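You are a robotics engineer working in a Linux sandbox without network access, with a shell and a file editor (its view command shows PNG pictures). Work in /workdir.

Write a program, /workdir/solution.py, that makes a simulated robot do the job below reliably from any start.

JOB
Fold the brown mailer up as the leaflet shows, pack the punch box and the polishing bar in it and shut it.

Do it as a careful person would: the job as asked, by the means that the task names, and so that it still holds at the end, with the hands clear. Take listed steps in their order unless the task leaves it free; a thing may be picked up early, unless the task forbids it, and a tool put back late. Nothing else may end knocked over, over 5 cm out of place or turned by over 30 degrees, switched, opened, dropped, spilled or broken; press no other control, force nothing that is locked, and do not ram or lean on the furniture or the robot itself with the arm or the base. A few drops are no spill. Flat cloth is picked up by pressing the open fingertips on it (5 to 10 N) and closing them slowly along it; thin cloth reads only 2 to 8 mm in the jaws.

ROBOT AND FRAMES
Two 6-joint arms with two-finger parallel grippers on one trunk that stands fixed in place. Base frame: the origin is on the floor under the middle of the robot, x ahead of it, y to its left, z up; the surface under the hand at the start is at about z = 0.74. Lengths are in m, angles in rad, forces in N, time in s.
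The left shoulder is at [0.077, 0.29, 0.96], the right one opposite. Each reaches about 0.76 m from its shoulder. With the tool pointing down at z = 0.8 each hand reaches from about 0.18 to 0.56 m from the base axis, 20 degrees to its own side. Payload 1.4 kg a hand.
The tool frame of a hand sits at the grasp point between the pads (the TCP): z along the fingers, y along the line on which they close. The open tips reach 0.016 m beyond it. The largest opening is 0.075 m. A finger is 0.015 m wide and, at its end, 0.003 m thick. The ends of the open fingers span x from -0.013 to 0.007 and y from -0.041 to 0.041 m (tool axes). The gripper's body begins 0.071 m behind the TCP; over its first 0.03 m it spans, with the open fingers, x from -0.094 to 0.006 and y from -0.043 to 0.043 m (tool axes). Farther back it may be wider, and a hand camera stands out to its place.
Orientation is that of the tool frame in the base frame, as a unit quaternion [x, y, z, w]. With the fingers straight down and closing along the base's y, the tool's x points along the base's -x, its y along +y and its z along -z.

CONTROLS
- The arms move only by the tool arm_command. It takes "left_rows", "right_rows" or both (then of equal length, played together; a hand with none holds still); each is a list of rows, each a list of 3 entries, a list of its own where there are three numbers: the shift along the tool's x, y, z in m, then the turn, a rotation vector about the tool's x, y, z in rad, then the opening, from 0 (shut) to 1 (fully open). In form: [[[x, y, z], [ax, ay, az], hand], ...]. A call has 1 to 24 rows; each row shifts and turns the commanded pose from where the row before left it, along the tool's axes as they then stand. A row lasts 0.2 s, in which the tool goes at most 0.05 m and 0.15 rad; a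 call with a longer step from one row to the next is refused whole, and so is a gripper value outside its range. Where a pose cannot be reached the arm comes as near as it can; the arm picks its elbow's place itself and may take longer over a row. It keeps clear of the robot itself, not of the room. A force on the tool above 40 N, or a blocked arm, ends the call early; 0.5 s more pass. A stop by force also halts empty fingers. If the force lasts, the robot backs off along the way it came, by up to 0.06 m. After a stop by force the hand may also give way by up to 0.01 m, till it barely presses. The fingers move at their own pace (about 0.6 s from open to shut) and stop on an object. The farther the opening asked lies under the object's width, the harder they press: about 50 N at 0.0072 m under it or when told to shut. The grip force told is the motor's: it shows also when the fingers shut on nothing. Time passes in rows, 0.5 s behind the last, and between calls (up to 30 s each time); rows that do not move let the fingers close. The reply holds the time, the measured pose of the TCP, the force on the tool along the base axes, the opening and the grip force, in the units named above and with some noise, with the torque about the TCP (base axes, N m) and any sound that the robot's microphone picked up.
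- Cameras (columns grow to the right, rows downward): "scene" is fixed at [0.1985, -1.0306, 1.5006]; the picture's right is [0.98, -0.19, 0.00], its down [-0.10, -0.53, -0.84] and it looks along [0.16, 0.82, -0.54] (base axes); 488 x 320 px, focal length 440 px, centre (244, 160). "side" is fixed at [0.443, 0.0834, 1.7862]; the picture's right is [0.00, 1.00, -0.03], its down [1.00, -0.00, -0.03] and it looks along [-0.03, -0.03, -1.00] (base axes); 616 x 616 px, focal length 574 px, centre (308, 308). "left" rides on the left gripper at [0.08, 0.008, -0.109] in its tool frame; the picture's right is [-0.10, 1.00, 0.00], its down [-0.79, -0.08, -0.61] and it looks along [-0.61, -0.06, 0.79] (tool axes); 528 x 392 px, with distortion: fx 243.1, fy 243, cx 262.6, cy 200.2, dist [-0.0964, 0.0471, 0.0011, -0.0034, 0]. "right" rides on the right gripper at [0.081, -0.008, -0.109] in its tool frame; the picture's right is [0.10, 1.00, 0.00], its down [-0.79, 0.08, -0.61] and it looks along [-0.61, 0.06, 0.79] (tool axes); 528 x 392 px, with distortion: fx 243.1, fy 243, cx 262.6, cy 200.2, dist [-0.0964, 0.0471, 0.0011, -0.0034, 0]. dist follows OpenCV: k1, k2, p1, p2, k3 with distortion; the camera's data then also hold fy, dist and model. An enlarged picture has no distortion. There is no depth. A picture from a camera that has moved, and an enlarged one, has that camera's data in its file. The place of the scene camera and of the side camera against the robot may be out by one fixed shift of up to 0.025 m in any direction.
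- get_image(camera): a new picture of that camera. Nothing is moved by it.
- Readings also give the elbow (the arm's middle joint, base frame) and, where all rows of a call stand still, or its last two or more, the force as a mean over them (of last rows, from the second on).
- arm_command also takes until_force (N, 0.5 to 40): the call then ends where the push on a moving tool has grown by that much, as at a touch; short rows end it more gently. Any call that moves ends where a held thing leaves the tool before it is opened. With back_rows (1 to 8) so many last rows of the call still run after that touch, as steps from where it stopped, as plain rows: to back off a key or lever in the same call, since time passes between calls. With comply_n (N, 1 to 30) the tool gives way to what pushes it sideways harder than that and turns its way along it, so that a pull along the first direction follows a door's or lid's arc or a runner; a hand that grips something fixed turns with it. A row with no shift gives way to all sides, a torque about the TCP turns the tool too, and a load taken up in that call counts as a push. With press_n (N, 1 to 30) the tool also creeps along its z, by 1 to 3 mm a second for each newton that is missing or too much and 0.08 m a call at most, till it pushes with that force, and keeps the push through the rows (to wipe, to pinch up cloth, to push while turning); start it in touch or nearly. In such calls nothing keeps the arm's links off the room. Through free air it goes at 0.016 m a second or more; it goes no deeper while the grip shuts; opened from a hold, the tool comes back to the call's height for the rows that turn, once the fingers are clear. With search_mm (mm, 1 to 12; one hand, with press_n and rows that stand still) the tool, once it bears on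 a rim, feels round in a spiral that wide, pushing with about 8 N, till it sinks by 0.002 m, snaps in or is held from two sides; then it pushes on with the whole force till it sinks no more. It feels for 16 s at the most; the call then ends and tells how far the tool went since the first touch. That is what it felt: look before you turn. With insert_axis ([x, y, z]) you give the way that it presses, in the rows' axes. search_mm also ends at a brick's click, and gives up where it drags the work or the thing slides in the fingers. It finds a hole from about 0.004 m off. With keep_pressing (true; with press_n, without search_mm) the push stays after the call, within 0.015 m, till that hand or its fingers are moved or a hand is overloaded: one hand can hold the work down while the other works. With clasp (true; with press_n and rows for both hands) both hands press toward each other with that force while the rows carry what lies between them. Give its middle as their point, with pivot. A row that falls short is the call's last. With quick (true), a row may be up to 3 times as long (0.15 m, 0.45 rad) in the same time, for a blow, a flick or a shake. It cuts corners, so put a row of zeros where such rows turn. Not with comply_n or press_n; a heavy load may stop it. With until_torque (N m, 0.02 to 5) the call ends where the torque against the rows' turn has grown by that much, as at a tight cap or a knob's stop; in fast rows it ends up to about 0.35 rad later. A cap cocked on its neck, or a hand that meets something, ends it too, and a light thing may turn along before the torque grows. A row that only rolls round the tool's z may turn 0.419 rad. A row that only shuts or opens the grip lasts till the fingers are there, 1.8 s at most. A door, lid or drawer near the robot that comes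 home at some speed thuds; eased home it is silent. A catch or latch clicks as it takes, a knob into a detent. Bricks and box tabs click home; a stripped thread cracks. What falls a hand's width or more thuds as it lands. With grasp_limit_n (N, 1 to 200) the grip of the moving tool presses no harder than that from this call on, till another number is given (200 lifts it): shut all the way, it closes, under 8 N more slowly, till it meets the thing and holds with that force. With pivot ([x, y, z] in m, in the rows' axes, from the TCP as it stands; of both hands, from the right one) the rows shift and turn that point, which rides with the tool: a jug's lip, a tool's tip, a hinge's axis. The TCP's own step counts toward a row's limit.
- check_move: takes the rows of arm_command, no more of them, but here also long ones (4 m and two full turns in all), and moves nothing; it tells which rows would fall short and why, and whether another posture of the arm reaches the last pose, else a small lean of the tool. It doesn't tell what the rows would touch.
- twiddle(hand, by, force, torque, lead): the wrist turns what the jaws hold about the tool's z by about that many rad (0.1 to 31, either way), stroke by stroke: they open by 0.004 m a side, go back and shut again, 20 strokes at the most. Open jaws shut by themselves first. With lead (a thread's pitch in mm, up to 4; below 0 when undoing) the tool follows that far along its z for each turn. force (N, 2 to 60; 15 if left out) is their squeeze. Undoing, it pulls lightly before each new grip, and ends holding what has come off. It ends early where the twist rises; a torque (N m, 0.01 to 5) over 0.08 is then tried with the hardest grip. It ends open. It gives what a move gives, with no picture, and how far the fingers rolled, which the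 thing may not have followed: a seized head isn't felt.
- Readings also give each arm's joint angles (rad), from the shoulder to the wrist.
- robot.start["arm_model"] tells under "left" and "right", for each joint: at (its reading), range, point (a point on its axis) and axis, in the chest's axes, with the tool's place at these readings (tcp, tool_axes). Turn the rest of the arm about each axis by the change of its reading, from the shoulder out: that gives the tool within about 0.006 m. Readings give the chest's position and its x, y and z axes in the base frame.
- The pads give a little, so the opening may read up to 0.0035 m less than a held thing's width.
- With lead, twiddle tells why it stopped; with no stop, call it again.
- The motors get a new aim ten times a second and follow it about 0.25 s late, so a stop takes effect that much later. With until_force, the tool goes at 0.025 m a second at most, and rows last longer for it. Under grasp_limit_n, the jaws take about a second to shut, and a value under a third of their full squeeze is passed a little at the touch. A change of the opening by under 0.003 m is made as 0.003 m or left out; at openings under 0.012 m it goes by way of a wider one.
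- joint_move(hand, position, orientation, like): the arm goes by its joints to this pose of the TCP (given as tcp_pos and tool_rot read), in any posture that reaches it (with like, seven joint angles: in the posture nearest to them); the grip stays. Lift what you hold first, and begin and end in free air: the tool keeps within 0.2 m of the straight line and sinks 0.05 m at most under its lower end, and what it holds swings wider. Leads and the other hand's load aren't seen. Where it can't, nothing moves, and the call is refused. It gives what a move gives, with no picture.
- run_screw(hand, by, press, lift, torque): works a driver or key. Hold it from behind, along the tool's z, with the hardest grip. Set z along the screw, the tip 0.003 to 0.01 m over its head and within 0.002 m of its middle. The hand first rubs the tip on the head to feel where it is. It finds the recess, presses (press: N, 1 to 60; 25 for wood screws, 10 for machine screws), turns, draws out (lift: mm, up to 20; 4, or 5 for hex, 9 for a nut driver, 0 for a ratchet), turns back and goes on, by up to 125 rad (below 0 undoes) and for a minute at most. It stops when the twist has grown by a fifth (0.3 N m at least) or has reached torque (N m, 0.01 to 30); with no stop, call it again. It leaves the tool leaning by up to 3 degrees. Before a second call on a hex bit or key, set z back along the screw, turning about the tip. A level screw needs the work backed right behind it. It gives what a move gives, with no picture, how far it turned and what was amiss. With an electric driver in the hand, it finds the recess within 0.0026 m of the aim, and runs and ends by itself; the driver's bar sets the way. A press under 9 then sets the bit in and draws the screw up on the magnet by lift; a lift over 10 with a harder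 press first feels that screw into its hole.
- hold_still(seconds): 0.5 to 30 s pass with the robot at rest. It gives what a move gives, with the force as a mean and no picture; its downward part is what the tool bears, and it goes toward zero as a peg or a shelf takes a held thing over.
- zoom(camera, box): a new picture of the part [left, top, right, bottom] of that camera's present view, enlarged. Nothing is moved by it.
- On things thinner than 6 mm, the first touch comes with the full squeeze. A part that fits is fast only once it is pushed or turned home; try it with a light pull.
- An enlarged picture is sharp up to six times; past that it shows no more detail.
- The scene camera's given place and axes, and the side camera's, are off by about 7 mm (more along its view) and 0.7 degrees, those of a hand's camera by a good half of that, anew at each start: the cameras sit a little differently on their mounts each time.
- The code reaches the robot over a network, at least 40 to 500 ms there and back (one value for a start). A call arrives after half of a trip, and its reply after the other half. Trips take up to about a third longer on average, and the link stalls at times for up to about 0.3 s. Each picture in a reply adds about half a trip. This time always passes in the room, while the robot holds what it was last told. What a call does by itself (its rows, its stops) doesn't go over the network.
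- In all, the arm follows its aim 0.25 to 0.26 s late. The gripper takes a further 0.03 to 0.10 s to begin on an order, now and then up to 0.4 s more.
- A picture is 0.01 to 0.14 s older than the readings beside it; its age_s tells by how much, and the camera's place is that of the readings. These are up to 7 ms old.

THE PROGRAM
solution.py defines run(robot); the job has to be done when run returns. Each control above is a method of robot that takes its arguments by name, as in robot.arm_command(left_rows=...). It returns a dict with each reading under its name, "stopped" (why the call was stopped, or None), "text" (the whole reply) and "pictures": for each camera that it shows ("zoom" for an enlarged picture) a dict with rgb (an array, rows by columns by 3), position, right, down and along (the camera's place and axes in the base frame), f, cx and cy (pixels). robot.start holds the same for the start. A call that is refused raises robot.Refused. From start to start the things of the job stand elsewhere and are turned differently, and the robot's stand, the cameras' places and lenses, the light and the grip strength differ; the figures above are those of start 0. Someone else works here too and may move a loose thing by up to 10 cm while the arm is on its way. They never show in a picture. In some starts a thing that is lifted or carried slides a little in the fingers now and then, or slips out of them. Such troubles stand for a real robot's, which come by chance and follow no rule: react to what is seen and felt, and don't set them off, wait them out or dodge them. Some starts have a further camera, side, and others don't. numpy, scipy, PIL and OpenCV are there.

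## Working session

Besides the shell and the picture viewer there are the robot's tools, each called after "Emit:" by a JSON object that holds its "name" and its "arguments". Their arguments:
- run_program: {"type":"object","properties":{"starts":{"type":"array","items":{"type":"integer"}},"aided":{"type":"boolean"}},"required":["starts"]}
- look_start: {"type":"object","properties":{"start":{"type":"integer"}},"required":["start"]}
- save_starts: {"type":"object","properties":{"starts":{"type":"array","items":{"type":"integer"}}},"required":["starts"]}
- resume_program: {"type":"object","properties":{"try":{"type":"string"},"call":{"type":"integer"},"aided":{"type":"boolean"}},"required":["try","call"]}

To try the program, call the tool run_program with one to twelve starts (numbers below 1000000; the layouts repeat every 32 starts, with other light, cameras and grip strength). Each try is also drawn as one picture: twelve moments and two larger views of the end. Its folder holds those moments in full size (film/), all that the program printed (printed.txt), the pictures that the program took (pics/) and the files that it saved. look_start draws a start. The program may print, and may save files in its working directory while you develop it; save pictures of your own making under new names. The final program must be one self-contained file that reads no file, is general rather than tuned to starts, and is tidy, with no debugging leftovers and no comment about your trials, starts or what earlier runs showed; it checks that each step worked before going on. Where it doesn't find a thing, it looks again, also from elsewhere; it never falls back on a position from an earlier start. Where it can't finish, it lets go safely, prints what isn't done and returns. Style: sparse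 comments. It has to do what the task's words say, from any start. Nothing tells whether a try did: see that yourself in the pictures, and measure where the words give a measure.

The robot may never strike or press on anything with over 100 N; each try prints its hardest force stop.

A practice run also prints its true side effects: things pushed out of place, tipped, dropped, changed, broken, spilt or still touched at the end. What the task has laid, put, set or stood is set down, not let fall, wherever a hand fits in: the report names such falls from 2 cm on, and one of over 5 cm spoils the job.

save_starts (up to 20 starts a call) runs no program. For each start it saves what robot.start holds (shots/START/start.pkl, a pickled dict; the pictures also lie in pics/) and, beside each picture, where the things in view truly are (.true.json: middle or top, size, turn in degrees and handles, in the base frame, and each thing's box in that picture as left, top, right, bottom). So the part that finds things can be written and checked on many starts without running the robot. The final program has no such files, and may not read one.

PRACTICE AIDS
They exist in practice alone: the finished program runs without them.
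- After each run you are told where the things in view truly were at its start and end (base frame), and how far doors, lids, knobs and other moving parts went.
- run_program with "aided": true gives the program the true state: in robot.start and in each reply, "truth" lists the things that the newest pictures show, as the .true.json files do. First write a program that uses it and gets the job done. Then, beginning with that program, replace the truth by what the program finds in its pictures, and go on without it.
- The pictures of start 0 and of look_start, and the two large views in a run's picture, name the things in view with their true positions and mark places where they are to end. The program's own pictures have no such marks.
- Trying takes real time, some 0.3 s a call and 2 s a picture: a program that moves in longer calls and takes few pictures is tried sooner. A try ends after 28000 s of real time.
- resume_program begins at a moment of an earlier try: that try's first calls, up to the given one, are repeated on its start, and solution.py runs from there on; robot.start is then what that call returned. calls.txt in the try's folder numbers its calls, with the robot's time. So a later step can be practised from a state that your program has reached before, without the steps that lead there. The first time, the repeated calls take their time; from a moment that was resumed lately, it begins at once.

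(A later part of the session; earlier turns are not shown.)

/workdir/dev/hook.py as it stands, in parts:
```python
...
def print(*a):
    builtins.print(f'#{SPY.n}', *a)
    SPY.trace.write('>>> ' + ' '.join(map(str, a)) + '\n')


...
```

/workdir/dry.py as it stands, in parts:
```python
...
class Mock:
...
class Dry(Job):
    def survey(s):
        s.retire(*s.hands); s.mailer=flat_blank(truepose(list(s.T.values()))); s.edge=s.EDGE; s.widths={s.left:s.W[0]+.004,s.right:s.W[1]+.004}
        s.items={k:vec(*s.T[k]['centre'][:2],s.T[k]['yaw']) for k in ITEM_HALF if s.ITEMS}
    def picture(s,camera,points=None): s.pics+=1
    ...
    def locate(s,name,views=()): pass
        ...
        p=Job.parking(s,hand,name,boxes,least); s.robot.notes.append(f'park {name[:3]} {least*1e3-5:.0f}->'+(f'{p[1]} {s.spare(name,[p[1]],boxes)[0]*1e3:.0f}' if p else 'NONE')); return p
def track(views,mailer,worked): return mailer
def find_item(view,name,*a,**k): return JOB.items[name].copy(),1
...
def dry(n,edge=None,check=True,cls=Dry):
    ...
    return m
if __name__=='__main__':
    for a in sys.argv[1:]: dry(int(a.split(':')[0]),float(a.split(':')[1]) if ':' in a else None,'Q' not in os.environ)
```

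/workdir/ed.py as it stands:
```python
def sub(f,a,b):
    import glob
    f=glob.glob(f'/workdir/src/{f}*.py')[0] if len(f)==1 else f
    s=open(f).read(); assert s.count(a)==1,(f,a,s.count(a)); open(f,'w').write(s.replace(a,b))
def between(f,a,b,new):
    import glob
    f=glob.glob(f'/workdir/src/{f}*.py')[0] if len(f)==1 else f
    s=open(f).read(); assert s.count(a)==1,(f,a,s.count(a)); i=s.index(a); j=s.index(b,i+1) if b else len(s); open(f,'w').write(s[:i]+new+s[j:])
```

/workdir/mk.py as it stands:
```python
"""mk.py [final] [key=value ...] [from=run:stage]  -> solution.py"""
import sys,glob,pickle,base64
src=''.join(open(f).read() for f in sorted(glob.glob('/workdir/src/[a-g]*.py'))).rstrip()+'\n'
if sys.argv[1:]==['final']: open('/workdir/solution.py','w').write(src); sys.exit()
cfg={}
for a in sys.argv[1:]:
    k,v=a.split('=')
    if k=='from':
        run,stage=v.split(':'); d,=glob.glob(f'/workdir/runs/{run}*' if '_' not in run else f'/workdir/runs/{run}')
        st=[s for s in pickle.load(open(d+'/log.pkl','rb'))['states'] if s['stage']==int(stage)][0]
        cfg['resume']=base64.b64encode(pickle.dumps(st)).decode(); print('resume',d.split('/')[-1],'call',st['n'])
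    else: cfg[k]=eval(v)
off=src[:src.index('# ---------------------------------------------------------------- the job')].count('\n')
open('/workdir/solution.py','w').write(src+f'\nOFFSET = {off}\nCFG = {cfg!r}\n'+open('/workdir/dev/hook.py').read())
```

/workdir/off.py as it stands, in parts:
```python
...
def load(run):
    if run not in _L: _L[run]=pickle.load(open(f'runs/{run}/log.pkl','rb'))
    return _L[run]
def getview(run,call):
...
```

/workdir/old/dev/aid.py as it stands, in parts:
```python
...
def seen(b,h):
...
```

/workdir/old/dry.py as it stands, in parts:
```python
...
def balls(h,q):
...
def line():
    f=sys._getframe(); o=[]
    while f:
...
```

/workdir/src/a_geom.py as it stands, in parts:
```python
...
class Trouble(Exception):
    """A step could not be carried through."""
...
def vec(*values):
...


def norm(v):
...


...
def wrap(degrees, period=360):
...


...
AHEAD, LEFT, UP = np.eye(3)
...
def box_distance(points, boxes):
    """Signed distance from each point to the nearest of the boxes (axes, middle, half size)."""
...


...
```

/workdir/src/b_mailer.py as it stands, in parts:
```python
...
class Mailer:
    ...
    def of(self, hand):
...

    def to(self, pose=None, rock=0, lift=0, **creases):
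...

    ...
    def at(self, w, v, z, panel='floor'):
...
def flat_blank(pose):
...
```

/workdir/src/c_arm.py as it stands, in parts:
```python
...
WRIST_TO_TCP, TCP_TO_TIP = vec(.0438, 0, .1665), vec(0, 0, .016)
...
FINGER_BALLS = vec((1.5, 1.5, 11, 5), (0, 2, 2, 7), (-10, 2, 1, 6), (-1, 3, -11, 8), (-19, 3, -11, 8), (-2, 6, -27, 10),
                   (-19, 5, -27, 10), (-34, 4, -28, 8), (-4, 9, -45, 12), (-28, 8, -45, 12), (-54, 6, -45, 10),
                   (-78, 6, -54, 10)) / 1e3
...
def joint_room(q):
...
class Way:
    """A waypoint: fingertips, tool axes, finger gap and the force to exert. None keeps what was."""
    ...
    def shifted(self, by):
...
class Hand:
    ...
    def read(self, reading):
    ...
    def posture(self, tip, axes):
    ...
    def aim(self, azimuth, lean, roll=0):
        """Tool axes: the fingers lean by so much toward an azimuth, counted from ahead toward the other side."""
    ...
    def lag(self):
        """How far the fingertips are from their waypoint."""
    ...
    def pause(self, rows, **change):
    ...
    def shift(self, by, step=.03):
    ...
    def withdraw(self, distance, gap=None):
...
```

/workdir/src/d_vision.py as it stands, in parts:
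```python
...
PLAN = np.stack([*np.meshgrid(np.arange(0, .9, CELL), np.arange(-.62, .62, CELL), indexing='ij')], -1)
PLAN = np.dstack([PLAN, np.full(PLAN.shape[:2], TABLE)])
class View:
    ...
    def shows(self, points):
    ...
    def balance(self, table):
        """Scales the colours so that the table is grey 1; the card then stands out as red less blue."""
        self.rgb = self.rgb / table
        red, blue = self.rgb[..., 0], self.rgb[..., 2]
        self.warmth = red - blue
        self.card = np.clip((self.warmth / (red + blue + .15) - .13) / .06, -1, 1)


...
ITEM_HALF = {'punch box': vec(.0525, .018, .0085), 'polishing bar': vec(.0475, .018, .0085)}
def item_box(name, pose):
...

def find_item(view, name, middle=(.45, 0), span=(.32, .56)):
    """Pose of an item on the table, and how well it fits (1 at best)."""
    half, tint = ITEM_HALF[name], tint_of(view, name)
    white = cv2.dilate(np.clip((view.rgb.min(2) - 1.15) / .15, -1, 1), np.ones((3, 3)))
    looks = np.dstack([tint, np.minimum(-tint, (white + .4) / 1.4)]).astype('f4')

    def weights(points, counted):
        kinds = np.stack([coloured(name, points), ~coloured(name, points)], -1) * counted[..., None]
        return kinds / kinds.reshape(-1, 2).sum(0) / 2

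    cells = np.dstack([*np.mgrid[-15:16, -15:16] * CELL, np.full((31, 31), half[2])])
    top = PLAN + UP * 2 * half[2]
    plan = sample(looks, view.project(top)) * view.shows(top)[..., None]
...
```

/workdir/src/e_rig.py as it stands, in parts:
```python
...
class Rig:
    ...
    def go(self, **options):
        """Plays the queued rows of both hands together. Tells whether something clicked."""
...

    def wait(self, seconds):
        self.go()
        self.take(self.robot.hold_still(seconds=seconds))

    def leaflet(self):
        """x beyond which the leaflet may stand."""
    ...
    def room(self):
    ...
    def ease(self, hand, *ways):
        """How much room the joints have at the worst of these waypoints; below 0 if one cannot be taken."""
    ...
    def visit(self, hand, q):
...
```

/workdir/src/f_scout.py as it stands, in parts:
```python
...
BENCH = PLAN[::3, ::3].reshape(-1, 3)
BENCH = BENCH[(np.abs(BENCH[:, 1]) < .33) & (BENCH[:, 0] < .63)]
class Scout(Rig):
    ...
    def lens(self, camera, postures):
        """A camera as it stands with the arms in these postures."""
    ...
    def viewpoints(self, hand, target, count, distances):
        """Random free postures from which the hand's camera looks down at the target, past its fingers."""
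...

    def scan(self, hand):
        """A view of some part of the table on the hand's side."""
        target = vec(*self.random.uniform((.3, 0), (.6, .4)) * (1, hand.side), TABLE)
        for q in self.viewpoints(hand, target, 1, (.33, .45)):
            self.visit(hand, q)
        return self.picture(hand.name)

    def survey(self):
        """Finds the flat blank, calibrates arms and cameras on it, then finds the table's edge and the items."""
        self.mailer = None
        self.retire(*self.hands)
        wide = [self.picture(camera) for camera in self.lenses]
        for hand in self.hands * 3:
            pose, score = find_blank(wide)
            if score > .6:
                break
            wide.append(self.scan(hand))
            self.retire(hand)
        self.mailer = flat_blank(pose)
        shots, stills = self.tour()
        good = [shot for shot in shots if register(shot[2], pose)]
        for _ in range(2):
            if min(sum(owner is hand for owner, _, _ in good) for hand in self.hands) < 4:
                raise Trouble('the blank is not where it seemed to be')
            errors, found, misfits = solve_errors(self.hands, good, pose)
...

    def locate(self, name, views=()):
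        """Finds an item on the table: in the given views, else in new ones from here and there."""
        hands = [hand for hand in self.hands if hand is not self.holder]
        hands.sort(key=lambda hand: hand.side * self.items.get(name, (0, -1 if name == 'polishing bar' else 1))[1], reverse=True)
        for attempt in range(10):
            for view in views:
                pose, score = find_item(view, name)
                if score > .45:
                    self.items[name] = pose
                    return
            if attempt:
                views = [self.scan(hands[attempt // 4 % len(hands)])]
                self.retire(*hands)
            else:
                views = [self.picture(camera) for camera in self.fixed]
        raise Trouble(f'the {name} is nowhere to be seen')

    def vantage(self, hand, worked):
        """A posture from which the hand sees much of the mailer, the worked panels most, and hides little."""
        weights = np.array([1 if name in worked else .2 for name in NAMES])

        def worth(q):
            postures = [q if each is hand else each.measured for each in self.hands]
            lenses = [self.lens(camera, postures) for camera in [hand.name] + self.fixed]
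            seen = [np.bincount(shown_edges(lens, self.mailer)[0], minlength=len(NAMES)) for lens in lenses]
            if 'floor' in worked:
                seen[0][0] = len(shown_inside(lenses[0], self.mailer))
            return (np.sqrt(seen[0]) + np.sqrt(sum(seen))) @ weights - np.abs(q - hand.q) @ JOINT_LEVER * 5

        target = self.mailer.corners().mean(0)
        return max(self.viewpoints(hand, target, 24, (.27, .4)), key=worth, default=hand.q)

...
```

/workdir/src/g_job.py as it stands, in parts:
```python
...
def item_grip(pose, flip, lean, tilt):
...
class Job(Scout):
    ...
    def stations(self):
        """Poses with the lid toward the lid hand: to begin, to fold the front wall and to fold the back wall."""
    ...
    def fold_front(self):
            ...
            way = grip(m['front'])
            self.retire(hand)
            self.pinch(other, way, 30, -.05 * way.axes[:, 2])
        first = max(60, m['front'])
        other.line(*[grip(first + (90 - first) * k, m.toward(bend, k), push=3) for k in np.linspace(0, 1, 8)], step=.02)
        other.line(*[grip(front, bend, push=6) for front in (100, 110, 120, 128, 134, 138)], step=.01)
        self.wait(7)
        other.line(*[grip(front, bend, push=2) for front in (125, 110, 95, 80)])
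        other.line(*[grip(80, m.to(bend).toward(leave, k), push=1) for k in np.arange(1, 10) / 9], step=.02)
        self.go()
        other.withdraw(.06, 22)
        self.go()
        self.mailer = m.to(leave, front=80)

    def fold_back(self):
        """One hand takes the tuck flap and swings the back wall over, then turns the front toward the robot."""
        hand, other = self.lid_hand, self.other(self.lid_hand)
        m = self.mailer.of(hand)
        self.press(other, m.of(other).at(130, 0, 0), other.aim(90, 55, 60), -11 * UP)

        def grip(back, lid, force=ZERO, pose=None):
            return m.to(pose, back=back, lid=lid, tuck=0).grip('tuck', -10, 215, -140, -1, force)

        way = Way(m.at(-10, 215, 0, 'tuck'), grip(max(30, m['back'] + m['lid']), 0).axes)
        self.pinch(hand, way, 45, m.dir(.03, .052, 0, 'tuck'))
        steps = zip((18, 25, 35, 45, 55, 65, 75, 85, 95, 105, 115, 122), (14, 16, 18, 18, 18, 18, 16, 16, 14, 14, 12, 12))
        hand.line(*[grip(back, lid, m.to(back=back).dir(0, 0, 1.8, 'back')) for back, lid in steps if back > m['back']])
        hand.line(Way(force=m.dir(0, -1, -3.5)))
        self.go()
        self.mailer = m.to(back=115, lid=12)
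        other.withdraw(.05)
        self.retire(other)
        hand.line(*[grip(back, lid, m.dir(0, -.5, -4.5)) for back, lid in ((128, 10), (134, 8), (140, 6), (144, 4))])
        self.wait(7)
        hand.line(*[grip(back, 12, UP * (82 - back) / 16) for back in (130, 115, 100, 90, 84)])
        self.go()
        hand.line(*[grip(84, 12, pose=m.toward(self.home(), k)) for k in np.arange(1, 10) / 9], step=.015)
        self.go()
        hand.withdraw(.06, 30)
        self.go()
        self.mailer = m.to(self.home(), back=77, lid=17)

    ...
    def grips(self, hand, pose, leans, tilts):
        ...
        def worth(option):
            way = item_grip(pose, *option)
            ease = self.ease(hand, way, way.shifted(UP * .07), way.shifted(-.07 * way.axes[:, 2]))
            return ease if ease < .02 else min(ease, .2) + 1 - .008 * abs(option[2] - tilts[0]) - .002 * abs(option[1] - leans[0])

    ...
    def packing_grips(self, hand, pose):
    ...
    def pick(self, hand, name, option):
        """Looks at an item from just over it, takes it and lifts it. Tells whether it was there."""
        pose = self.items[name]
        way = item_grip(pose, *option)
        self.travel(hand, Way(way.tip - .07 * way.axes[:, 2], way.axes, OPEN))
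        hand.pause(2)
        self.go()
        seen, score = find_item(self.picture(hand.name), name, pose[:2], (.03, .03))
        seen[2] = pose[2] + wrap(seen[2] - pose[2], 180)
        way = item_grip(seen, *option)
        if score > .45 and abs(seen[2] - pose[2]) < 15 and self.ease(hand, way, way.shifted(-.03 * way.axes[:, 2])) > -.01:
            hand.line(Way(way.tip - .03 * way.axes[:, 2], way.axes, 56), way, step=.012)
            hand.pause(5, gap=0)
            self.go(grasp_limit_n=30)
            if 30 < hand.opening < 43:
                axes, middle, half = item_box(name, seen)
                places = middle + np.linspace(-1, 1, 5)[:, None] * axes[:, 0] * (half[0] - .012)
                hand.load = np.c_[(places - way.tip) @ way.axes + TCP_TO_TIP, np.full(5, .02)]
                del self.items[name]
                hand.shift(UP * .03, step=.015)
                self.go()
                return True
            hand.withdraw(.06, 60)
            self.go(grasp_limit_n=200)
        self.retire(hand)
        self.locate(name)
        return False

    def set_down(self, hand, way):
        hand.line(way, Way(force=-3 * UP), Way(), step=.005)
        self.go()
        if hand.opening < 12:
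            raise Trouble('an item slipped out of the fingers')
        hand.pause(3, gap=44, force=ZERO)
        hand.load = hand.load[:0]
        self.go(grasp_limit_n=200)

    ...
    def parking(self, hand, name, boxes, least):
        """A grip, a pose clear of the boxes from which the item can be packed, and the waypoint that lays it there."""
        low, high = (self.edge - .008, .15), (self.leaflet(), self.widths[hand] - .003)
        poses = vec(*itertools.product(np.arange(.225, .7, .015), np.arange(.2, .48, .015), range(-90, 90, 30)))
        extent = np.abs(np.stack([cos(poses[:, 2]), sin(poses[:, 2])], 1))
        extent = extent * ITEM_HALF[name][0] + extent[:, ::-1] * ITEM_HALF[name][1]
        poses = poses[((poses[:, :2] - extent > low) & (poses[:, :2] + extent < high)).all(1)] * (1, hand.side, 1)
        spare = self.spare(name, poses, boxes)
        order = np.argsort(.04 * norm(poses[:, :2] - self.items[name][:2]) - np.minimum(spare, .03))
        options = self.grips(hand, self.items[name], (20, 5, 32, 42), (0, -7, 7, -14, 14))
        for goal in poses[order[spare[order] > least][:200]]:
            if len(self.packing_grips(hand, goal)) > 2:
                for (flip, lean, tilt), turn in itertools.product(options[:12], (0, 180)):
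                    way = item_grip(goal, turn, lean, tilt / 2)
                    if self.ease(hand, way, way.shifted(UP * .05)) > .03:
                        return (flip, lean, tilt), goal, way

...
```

View /workdir/pics/a.png

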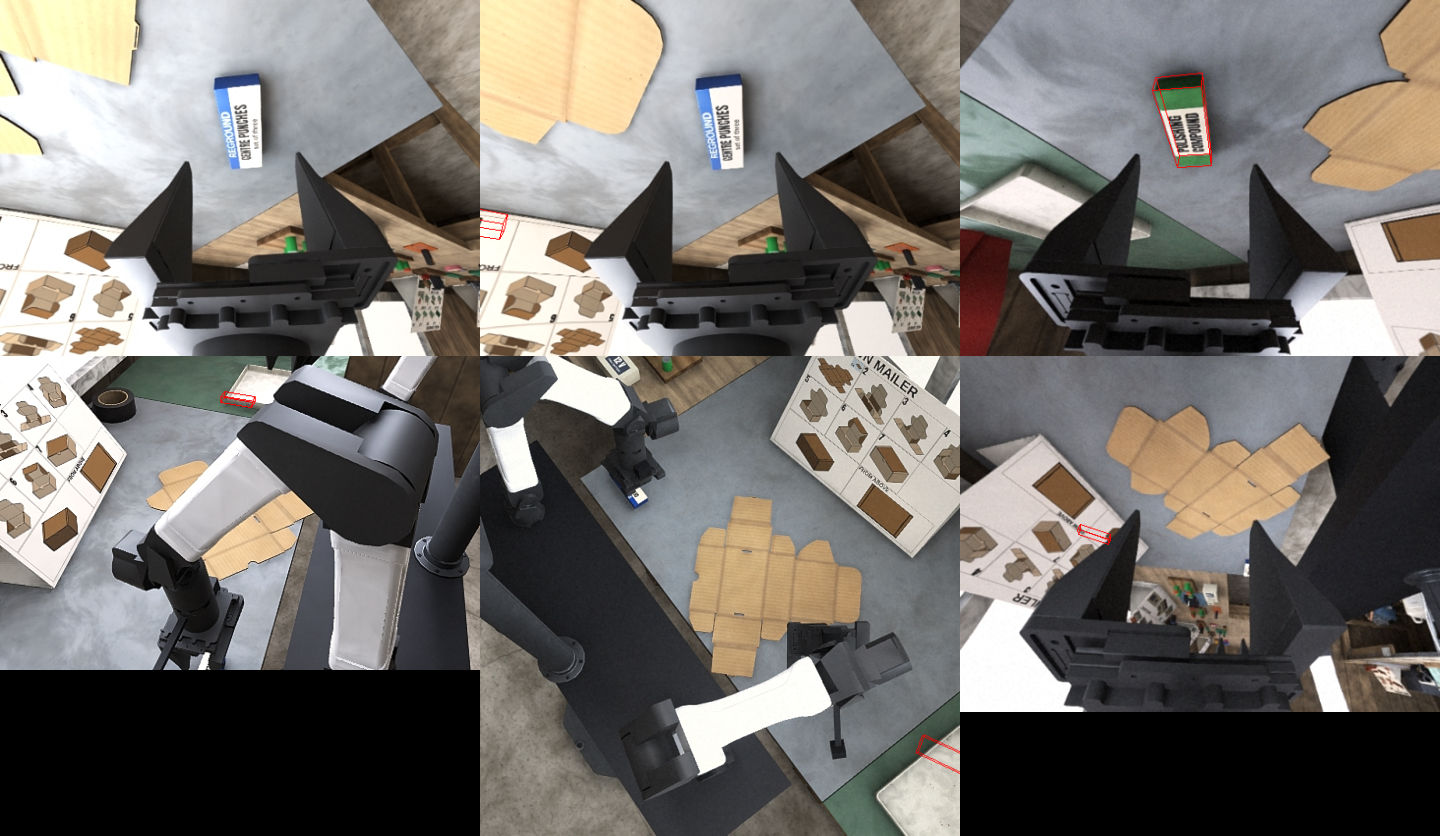

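```bash
cd /workdir; python3 - <<'P'
from ed import *
sub('d',"""        self.rgb = self.rgb / table
""","""        self.rgb, self.glare = self.rgb / table, 255 / table.max()
""")
sub('d',"""    white = cv2.dilate(np.clip((view.rgb.min(2) - 1.15) / .15, -1, 1), np.ones((3, 3)))
""","""    lighter = np.clip((view.glare - 1) / 2, .02, .15)
    white = cv2.dilate(np.clip((view.rgb.min(2) - 1) / lighter - 1, -1, 1), np.ones((3, 3)))
""")
sub('d',"def find_item(view, name, middle=(.45, 0), span=(.32, .56)):","def find_item(view, name, middle, span):")
between('f',"    def scan(self, hand):","    def survey(self):",'''    def lens_with(self, camera, hand, q):
        return self.lens(camera, [q if each is hand else each.measured for each in self.hands])

    def scan(self, hand, points, wanted):
        """A view of as many of the wanted points of the table as may be; those shown are then wanted less."""
        targets = self.random.choice(points, 8, p=wanted / wanted.sum())
        options = [q for target in targets for q in self.viewpoints(hand, target, 3, (.3, .42))]
        self.visit(hand, max(options, key=lambda q: self.lens_with(hand.name, hand, q).shows(points) @ wanted, default=hand.q))
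        view = self.picture(hand.name)
        wanted[view.shows(points)] *= .2
        return view

''')
sub('f',"""        for hand in self.hands * 3:
""","""        wanted = np.ones(len(BENCH))
        for hand in self.hands * 3:
""")
sub('f',"wide.append(self.scan(hand))","wide.append(self.scan(hand, BENCH, wanted))")
between('f',"    def locate(self","    def vantage(",'''    def locate(self, name, views=()):
        """Finds an item on the table: in the given views, else in new ones, first where it was last."""
        low, high = vec(self.edge, -self.widths[self.right]), vec(self.leaflet() + .05, self.widths[self.left])
        last = self.items.get(name, (.4, .3 if name == 'punch box' else -.3))[:2]
        points = PLAN[::4, ::4].reshape(-1, 3)
        points = points[((points[:, :2] > low) & (points[:, :2] < high)).all(1)]
        wanted = 1 / (norm(points[:, :2] - last) + .06) ** 3
        for attempt in range(8):
            finds = [find_item(view, name, (low + high) / 2, (high - low) / 2) for view in views]
            pose, score = max(finds, key=lambda find: find[1], default=(None, 0))
            if score > .45:
                self.items[name] = pose
                return
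            idle = [hand for hand in self.hands if hand is not self.holder]
            hand = max(idle, key=lambda hand: wanted @ (points[:, 1] * hand.side > 0))
            views = [self.scan(hand, points, wanted)] + [self.picture(camera) for camera in self.fixed[:attempt]]
        raise Trouble(f'the {name} is nowhere to be seen')

''')
sub('f',"""            postures = [q if each is hand else each.measured for each in self.hands]
            lenses = [self.lens(camera, postures) for camera in [hand.name] + self.fixed]
""","""            lenses = [self.lens_with(camera, hand, q) for camera in [hand.name] + self.fixed]
""")
between('g',"        seen, score = find_item(self.picture(hand.name), name, pose[:2], (.03, .03))","    def set_down(",'''        seen, score = find_item(self.picture(hand.name), name, pose[:2], (.04, .04))
        if score < .45:
            self.locate(name)
            return False
        seen[2] = pose[2] + wrap(seen[2] - pose[2], 180)
        self.items[name], way = seen, item_grip(seen, *option)
        if abs(seen[2] - pose[2]) > 20 or self.ease(hand, way, way.shifted(-.03 * way.axes[:, 2])) < -.01:
            return False
        hand.line(Way(way.tip - .03 * way.axes[:, 2], way.axes, 56), way, step=.012)
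        hand.pause(5, gap=0)
        self.go(grasp_limit_n=30)
        if not 30 < hand.opening < 43:
            hand.withdraw(.06, 60)
            self.go(grasp_limit_n=200)
            return False
        axes, middle, half = item_box(name, self.items.pop(name))
        places = middle + np.linspace(-1, 1, 5)[:, None] * axes[:, 0] * (half[0] - .012)
        hand.load = np.c_[(places - way.tip) @ way.axes + TCP_TO_TIP, np.full(5, .02)]
        hand.shift(UP * .03, step=.015)
        self.go()
        return True

''')
sub('e',"""    def wait(self, seconds):""",'''    def settle(self, hand):
        """Plays the queued rows, then makes up for what a dragged load has held the hand back."""
        self.go()
        goal = hand.way.tip
        for _ in range(2):
            short = (goal - hand.way.tip - hand.lag()) * (1, 1, 0)
            if norm(short) > .005 and self.ease(hand, hand.way.shifted(short)) > 0:
                hand.line(hand.way.shifted(short), Way(), step=.008)
                self.go()
        hand.line(Way(goal), step=.012)

    def wait(self, seconds):''')
sub('g',"""for k in np.arange(1, 10) / 9], step=.02)
        self.go()
""","""for k in np.arange(1, 10) / 9], step=.02)
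        self.settle(other)
""")
sub('g',"""for k in np.arange(1, 10) / 9], step=.015)
        self.go()
""","""for k in np.arange(1, 10) / 9], step=.015)
        self.settle(hand)
""")
sub('dry.py',"def track(views,mailer,worked): return mailer","""RNG=np.random.default_rng(int(os.environ.get('SEED',0)))
def track(views,mailer,worked):
    p=float(os.environ.get('P',0)) if worked and not JOB.holder else 0; return mailer.to(mailer.pose+RNG.uniform(-1,1,3)*(.001,.001,.3)*p)""")
P
python3 - <<'P'
exec(open('off.py').read())
for run in ('063_start15','063_start6','063_start0'):
  L=load(run); print(run)
  for name in ITEM_HALF:
    out=[]
    for d in L['views']:
        if d['call']<50: continue
        v=getview(run,d['call']); p,s=find_item(v,name,(.45,0),(.25,.45)); 
        if s>.25: out.append(f"{d['call']}{d['camera'][:2]}:{p[0]*1e3:.0f},{p[1]*1e3:.0f},{wrap(p[2],180):.0f}={s:.2f}")
    print(name,*out)
P
```

```text
063_start15
punch box 50le:434,315,40=0.60 52sc:434,311,40=0.34 53si:433,312,40=0.71 57sc:433,311,40=0.33 58si:433,312,40=0.71 60le:434,315,40=0.61 62sc:434,311,40=0.33 63si:433,312,40=0.71 65le:434,315,40=0.60 67sc:434,311,40=0.34 68si:433,312,40=0.71 79ri:431,310,40=0.76 87ri:440,321,52=0.45 96ri:435,310,41=0.36 98si:433,312,40=0.75 100le:434,317,40=0.52 109ri:484,406,-30=0.76 123ri:484,402,-30=0.80 139ri:488,409,-29=0.63 153ri:486,408,-30=0.38 160ri:482,405,-31=0.53 166le:488,406,-28=0.29 167ri:486,408,-31=0.71
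polishing bar 52sc:532,-293,-51=0.68 53si:532,-292,-52=0.95 57sc:532,-293,-51=0.68 58si:532,-292,-51=0.95 62sc:533,-293,-51=0.68 63si:532,-292,-51=0.95 67sc:533,-293,-51=0.67 68si:532,-292,-51=0.95 70ri:533,-295,-51=0.77 122le:536,-363,1=0.84
063_start6
punch box 67ri:691,83,45=0.30 75le:269,290,-89=0.67 79le:268,289,-90=0.53 83le:693,189,13=0.34 87le:245,-366,87=0.26 94si:267,283,-89=0.65 100ri:268,279,90=0.77 107si:268,283,-90=0.66 113ri:267,282,-89=0.71 117ri:653,7,46=0.37 128si:268,283,-90=0.66 130ri:713,20,43=0.41 136ri:695,-9,27=0.28 138si:692,-8,-36=0.34 144le:448,-298,90=0.30 145ri:268,283,-89=0.73 146sc:661,-9,-57=0.35 147si:689,-5,50=0.38 154ri:269,281,-90=0.74 155sc:690,-25,-57=0.34 156si:672,1,51=0.38 161si:267,283,-90=0.68 163ri:655,191,63=0.28 167ri:268,284,-90=0.76 171ri:695,-198,27=0.30 178si:268,283,-90=0.67 180ri:667,222,60=0.25 187si:268,283,-90=0.66 197ri:674,25,36=0.35 204si:267,283,-90=0.68 206ri:327,-374,-86=0.31 211le:747,-25,-34=0.33 212ri:267,280,-90=0.74 213sc:687,-24,-57=0.34 214si:677,-1,51=0.38 225le:659,-9,-55=0.26 226ri:673,-1,23=0.39 227sc:719,-41,-56=0.34 228si:679,2,50=0.38 241le:696,-194,-27=0.32 243sc:663,-17,-58=0.35 244si:708,33,-36=0.27 259ri:759,256,34=0.36 261si:672,25,59=0.31
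polishing bar 58ri:333,-346,-23=0.74 63ri:335,-343,-20=0.32 67ri:677,41,-34=0.25 83le:647,159,-78=0.26 87le:340,-316,-12=0.64 91ri:333,-345,-22=0.78 100ri:332,-344,-23=0.87 104ri:333,-346,-23=0.77 117ri:694,20,-36=0.27 121le:339,-321,-15=0.67 125ri:333,-346,-22=0.79 130ri:335,-346,-23=0.79 136ri:635,177,-88=0.31 137sc:334,-342,-24=0.33 138si:693,-20,13=0.38 144le:684,-48,46=0.45 145ri:635,146,-60=0.35 146sc:230,-331,9=0.44 147si:703,27,-86=0.28 153le:338,-332,-18=0.67 154ri:609,66,-63=0.27 156si:683,30,-84=0.29 158ri:333,-348,-23=0.77 161si:661,206,14=0.28 171ri:333,-347,-23=0.74 175ri:334,-346,-23=0.76 180ri:335,-345,-23=0.79 184ri:333,-346,-22=0.77 197ri:335,-346,-23=0.82 201ri:333,-346,-23=0.77 206ri:337,-342,-24=0.61 211le:257,-332,-2=0.37 214si:690,33,-84=0.29 225le:334,-346,-22=0.85 226ri:638,6,85=0.28 227sc:332,-349,-29=0.49 228si:695,39,-87=0.28 241le:332,-347,-23=0.88 261si:678,-9,-44=0.47
063_start0
punch box 57ri:467,334,2=0.69 62si:474,359,-1=0.26 64ri:469,340,-1=0.34 73ri:689,83,34=0.33 80le:312,-319,81=0.26 82sc:682,114,70=0.35 90ri:655,124,39=0.28 91sc:694,108,69=0.36 96ri:693,84,33=0.32 97sc:710,108,69=0.36 111ri:698,69,30=0.37 112sc:714,114,69=0.36 127ri:474,350,-3=0.81 145sc:478,359,3=0.63 146si:672,88,-88=0.28
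polishing bar 57ri:346,-276,20=0.88 61sc:402,-240,17=0.89 62si:402,-241,17=0.93 64ri:400,-241,18=0.92 73ri:671,96,-61=0.26 80le:312,-292,-72=0.54 82sc:282,-290,59=0.36 83si:281,-289,57=0.58 89le:353,-253,-5=0.43 91sc:282,-290,59=0.42 92si:281,-289,58=0.58 95le:283,-288,60=0.72 96ri:651,83,-77=0.27 97sc:282,-290,60=0.39 98si:282,-290,59=0.61 111ri:690,89,-60=0.26 113si:282,-290,58=0.64 126le:283,-291,61=0.83 128sc:282,-290,59=0.38 129si:281,-290,60=0.88 143le:666,117,-34=0.29
```

```bash
cd /workdir; python3 - <<'P'
from ed import *
sub('f',"vec(self.leaflet() + .05, self.widths[self.left])","vec(self.leaflet(), self.widths[self.left])")
sub('f',"if score > .45:","if score > .5:")
P
sed -n '51,72p' runs/063_start0/trace.txt | sed 's/<clear_table.*crease_lid:[0-9]*//; s/| 442,[34],-121.[0-9]//' | cut -c1-150; for s in 1 2; do SEED=$s P=14 Q=1 python3 dry.py 15 0 3:0.4 6 2>&1 | grep -v park | cut -c1-200 & done; wait
```

```text
#49 90s pick:413<park:492  |l -263,-141,70 e0,-0,-1 F-3,3,-0 o75
#50 90s pick:414<park:492 left
#51 95s pick:420<park:492  pun(0.475, 0.319, 0.749, -146.0, 0) |l -289,-132,6 e-2,0,1 F1,-1,1 o36
#52 96s pick:427<park:492  pun(0.469, 0.319, 0.771, -146.0, 2) |l -285,-137,29 e2,-5,-7 F1,-1,-4 o36
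#53 99s set_down:437<park:495  pun(0.472, 0.366, 0.749, -180.0, 0) |l -326,-158,6 e3,-3,0 F3,-1,6 o36
#54 100s set_down:442<park:495  pun(0.472, 0.366, 0.748, -180.0, 0) |l -328,-156,5 e1,-1,-1 F1,-1,0 o44
#55 102s park:498  |l -328,-157,56 e0,-1,0 F-0,1,-3 o44
#56 105s pick:413<park:492  |r 301,51,69 e-1,0,-2 F0,-1,1 o75
#57 105s pick:414<park:492 right
#58 111s pick:420<park:492  pol(0.401, -0.238, 0.748, 18.0, 0) |r 285,66,5 e-2,1,-0 F-1,0,-1 o0
#59 113s pick:430<park:492  |r 300,51,61 e-3,-1,-1 F-2,5,-3 o60
#60 115s retire:<pick:431<park:492  |r 326,46,239 e-2,-1,0 F-1,-0,-3 o75
#61 115s locate:<pick:432<park:492 scene
#62 115s locate:<pick:432<park:492 side
#63 120s pick:413<park:492  |r 244,77,70 e-1,-2,-1 F0,-0,0 o75
#64 120s pick:414<park:492 right
#65 124s pick:420<park:492  pol(0.401, -0.237, 0.748, 18.0, 0) |r 226,96,6 e-3,3,1 F0,-0,0 o36
#66 126s pick:427<park:492  pol(0.395, -0.239, 0.776, 18.0, 1) |r 231,93,34 e2,-1,-2 F-3,2,-6 o36
#67 129s set_down:437<park:495  pol(0.281, -0.289, 0.749, 60.0, 0) |r 332,18,6 e1,-2,0 F1,-2,9 o36
#68 130s set_down:442<park:495  pol(0.281, -0.289, 0.748, 60.0, 0) |r 329,21,6 e-2,1,1 F1,-1,4 o44
#69 132s park:498  |r 331,20,55 e1,0,-0 F0,-0,-6 o44
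#70 135s visit:<look:<lay_out:136<crease_lid:178  |l -50,-102,186 e-1,-1,-2 F-0,3,1 o75
15 0.3 ok 216 calls 652 s 104 pics cpu 17
0 0.25 ok 214 calls 636 s 104 pics cpu 16
3 0.4 ok 213 calls 637 s 104 pics cpu 12
6 0.2 FAIL the punch box cannot be taken pack:516 134 calls 408 s 72 pics cpu 25
15 0.3 ok 214 calls 657 s 100 pics cpu 17
0 0.25 ok 213 calls 634 s 100 pics cpu 13
3 0.4 ok 213 calls 642 s 100 pics cpu 14
6 0.2 FAIL the punch box cannot be taken pack:516 134 calls 401 s 72 pics cpu 33
```

```bash
cd /workdir; Q=1 python3 dry.py 6 | cut -c1-200; cat > t.py <<'P'
exec(open('dry.py').read().replace("if __name__","if 0 and __name__"))
m=dry(6,check=False); j=m.job; h=j.left; p=j.items['punch box']; print(p,j.mailer.pose,j.packing_grips(h,p))
for o in j.packing_grips(h,p)[:3]:
    w=item_grip(p,*o); print(j.ease(h,w,w.shifted(-.03*w.axes[:,2])),j.ease(h,w,w.shifted(-.07*w.axes[:,2])))
P
SEED=1 P=14 python3 t.py
```

```text
6 0.2 FAIL the punch box cannot be taken pack:516 133 calls 405 s 68 pics cpu 26
    park pun -1000->NONE
    park pol -1000->[  0.28  -0.38 -90.  ] 34
    park pol -1000->[  0.28  -0.38 -90.  ] 34
    park pol -1000->[  0.28  -0.38 -90.  ] 34
    park pol -1000->[  0.28  -0.38 -90.  ] 34
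    park pun -1000->NONE
    park pol -1000->[  0.28  -0.38 -90.  ] 34
    park pol -1000->[  0.28  -0.38 -90.  ] 34
    park pol -1000->[  0.28  -0.38 -90.  ] 34
    park pol -1000->[  0.28  -0.38 -90.  ] 34
    park pun -1000->NONE
    park pun -1000->NONE
    park pun -1000->NONE
    park pun -1000->NONE
6 0.2 FAIL the punch box cannot be taken pack:516 133 calls 400 s 72 pics cpu 24
    park pun -1000->NONE
    park pol -1000->[  0.28  -0.38 -90.  ] 34
    park pol -1000->[  0.28  -0.38 -90.  ] 34
    park pol -1000->[  0.28  -0.38 -90.  ] 34
    park pol -1000->[  0.28  -0.38 -90.  ] 34
    park pun -1000->NONE
    park pol -1000->[  0.28  -0.38 -90.  ] 34
    park pol -1000->[  0.28  -0.38 -90.  ] 34
    park pol -1000->[  0.28  -0.38 -90.  ] 34
    park pol -1000->[  0.28  -0.38 -90.  ] 34
    park pun -1000->NONE
    park pun -1000->NONE
    park pun -1000->NONE
    park pun -1000->NONE
[ 0.28  0.16 22.  ] [  0.42  -0.04 -71.  ] []
```

```bash
cd /workdir; cat > t.py <<'P'
exec(open('dry.py').read().replace("if __name__","if 0 and __name__"))
m=Mock(6); j=Job(m); j.edge=.2; j.widths={j.left:.37,j.right:.49}
for h,p in((j.left,vec(.283,.164,22)),(j.right,vec(.333,-.348,156))):
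  for flip in(0,180):
    for lean in(5,20,32,42):
        out=[]
        for tilt in(0,-14,14):
          w=item_grip(p,flip,lean,tilt); r=[]
          for d in(0,.03,.07):
            q=h.posture(w.tip-d*w.axes[:,2],w.axes)
            if q is None: r.append('-'); continue
            b=h.balls(q,0)[2*len(FINGER_BALLS):]; D=np.array([box_distance(b[:,:3],[x])-b[:,3] for x in j.room()]); k=np.unravel_index(D.argmin(),D.shape)
            r.append(f'{joint_room(q):.2f}/{D.min()*1e3:.0f}@{k[0]},{k[1]}')
          out.append(' '.join(r))
        print(h.name[0],flip,lean,' | '.join(out))
P
python3 t.py
```

```text
l 0 5 0.72/-19@1,15 0.75/8@1,15 0.80/35@1,31 | 0.53/-26@1,15 0.54/3@1,15 0.57/35@1,31 | 0.88/-8@1,15 0.76/11@1,14 0.61/35@1,31
l 0 20 0.56/-47@1,15 0.57/-24@1,14 0.62/14@1,14 | 0.34/-55@1,15 0.33/-28@1,15 0.35/9@1,15 | 0.79/-38@1,15 0.83/-28@1,14 0.74/9@1,14
l 0 32 0.45/-42@1,15 0.47/-55@1,14 0.51/-21@1,14 | 0.23/-45@1,14 0.22/-58@1,15 0.23/-25@1,15 | 0.70/-45@1,15 0.73/-58@1,14 0.76/-25@1,14
l 0 42 0.39/-26@1,13 0.41/-44@1,13 0.47/-55@1,14 | 0.17/-32@1,13 0.16/-45@1,13 0.19/-58@1,15 | 0.63/-20@1,13 0.67/-41@1,15 0.61/-58@1,14
l 180 5 -0.06/4@1,0 -0.07/7@1,0 -0.08/31@1,0 | 0.04/13@1,0 0.04/19@1,0 0.04/35@1,31 | -0.16/-4@1,0 -0.19/-4@1,0 -0.24/16@1,0
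l 180 20 -0.24/29@1,0 -0.27/35@1,31 -0.30/35@1,31 | -0.10/35@1,31 -0.12/35@1,31 -0.13/35@1,31 | -0.39/20@1,0 -0.44/27@1,0 -0.51/35@1,31
l 180 32 -0.39/35@1,31 -0.42/35@1,31 -0.46/35@1,31 | -0.22/35@1,31 -0.24/35@1,31 -0.27/35@1,31 | -0.57/35@1,31 -0.63/35@1,31 -0.70/35@1,31
l 180 42 -0.51/28@0,15 -0.55/35@1,31 -0.59/35@1,31 | -0.32/26@0,15 -0.34/35@1,31 -0.37/35@1,31 | -0.72/26@0,14 -0.77/35@1,31 -0.83/35@1,31
r 0 5 -0.81/35@1,31 -0.81/35@1,31 -0.82/35@1,31 | -1.00/35@1,31 -1.03/35@1,31 -1.08/35@1,31 | -0.62/35@1,31 -0.60/35@1,31 -0.58/35@1,31
r 0 20 -0.87/35@1,31 -0.87/35@1,31 -0.88/35@1,31 | -1.08/35@1,31 -1.05/35@1,31 -1.02/35@1,31 | -0.65/35@1,31 -0.65/35@1,31 -0.64/35@1,31
r 0 32 -0.91/35@1,31 -0.92/35@1,31 -0.93/35@1,31 | -1.02/35@1,31 -1.00/35@1,31 -0.98/35@1,31 | -0.68/35@1,31 -0.68/35@1,31 -0.68/35@1,31
r 0 42 -0.94/28@0,14 -0.95/35@1,31 -0.96/35@1,31 | -0.98/26@0,15 -0.96/35@1,31 -0.95/35@1,31 | -0.71/26@0,14 -0.71/35@1,31 -0.71/35@1,31
r 180 5 0.83/31@1,14 0.85/35@1,31 0.88/35@1,31 | 0.92/35@1,31 0.92/35@1,31 0.77/35@1,31 | 0.79/19@1,14 0.81/23@1,14 0.85/35@1,31
r 180 20 0.55/5@1,14 0.54/-5@1,14 0.56/15@1,14 | 0.64/14@1,14 0.64/8@1,14 0.68/20@1,14 | 0.50/-4@1,14 0.49/-17@1,14 0.50/9@1,14
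r 180 32 0.33/-11@1,14 0.30/-25@1,14 0.29/-21@1,15 | 0.43/-4@1,14 0.41/-16@1,14 0.43/-24@1,15 | 0.28/-17@1,14 0.24/-34@1,14 0.23/-25@1,14
r 180 42 0.17/-15@1,14 0.12/-38@1,14 0.08/-55@1,14 | 0.26/-14@1,14 0.23/-31@1,14 0.23/-53@1,14 | 0.12/-14@1,14 0.05/-36@1,14 0.00/-58@1,14
```

```bash
cd /workdir; python3 - <<'P'
from ed import *
sub('g',"(20, 5, 32, 42), (0, -7, 7, -14, 14))","(20, 5, 32, 42, -8, -20), (0, -7, 7, -14, 14))")
sub('g',"ease = self.ease(hand, way, way.shifted(UP * .07), way.shifted(-.07 * way.axes[:, 2]))","ease = self.ease(hand, way, way.shifted(UP * .07), *[way.shifted(-back * way.axes[:, 2]) for back in (.03, .07)])")
P
cat > t.py <<'P'
exec(open('dry.py').read().replace("if __name__","if 0 and __name__"))
m=Mock(6); j=Job(m); j.edge=.3; j.widths={j.left:.37,j.right:.49}; j.lid_hand=j.left; h=j.right
for dx in(0,.015,.03):
  M=flat_blank(j.stations()[2]+(dx,0,0)).of(h)
  for w in (130,110):
    print(dx,w,[(a,round(j.ease(h,*[Way(M.at(w,0,z),h.aim(*a)) for z in(0,35)]),2)) for a in((90,55,60),(80,55,60),(70,55,60),(60,55,60),(70,50,40))])
P
python3 t.py; (SEED=1 P=10 Q=1 python3 dry.py $(seq 0 15) > a.txt 2>&1 &  SEED=2 P=10 Q=1 python3 dry.py $(seq 16 31) > b.txt 2>&1 &) ; python3 mk.py
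```

```text
0 130 [((90, 55, 60), np.float64(0.35)), ((80, 55, 60), np.float64(0.67)), ((70, 55, 60), np.float64(0.78)), ((60, 55, 60), np.float64(0.92)), ((70, 50, 40), np.float64(0.86))]
0 110 [((90, 55, 60), np.float64(0.56)), ((80, 55, 60), np.float64(0.69)), ((70, 55, 60), np.float64(0.8)), ((60, 55, 60), np.float64(0.94)), ((70, 50, 40), np.float64(0.88))]
0.015 130 [((90, 55, 60), np.float64(0.05)), ((80, 55, 60), np.float64(0.61)), ((70, 55, 60), np.float64(0.78)), ((60, 55, 60), np.float64(0.91)), ((70, 50, 40), np.float64(0.85))]
0.015 110 [((90, 55, 60), np.float64(0.38)), ((80, 55, 60), np.float64(0.68)), ((70, 55, 60), np.float64(0.8)), ((60, 55, 60), np.float64(0.93)), ((70, 50, 40), np.float64(0.87))]
0.03 130 [((90, 55, 60), -1), ((80, 55, 60), np.float64(0.45)), ((70, 55, 60), np.float64(0.77)), ((60, 55, 60), np.float64(0.91)), ((70, 50, 40), np.float64(0.73))]
0.03 110 [((90, 55, 60), np.float64(0.1)), ((80, 55, 60), np.float64(0.63)), ((70, 55, 60), np.float64(0.79)), ((60, 55, 60), np.float64(0.93)), ((70, 50, 40), np.float64(0.85))]
```

```bash
cd /workdir; python3 - <<'P'
from ed import *
sub('g',"other.aim(90, 55, 60), -11 * UP)","other.aim(80, 55, 60), -11 * UP)")
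P
python3 mk.py looks=0
```

```text
(no output)
```

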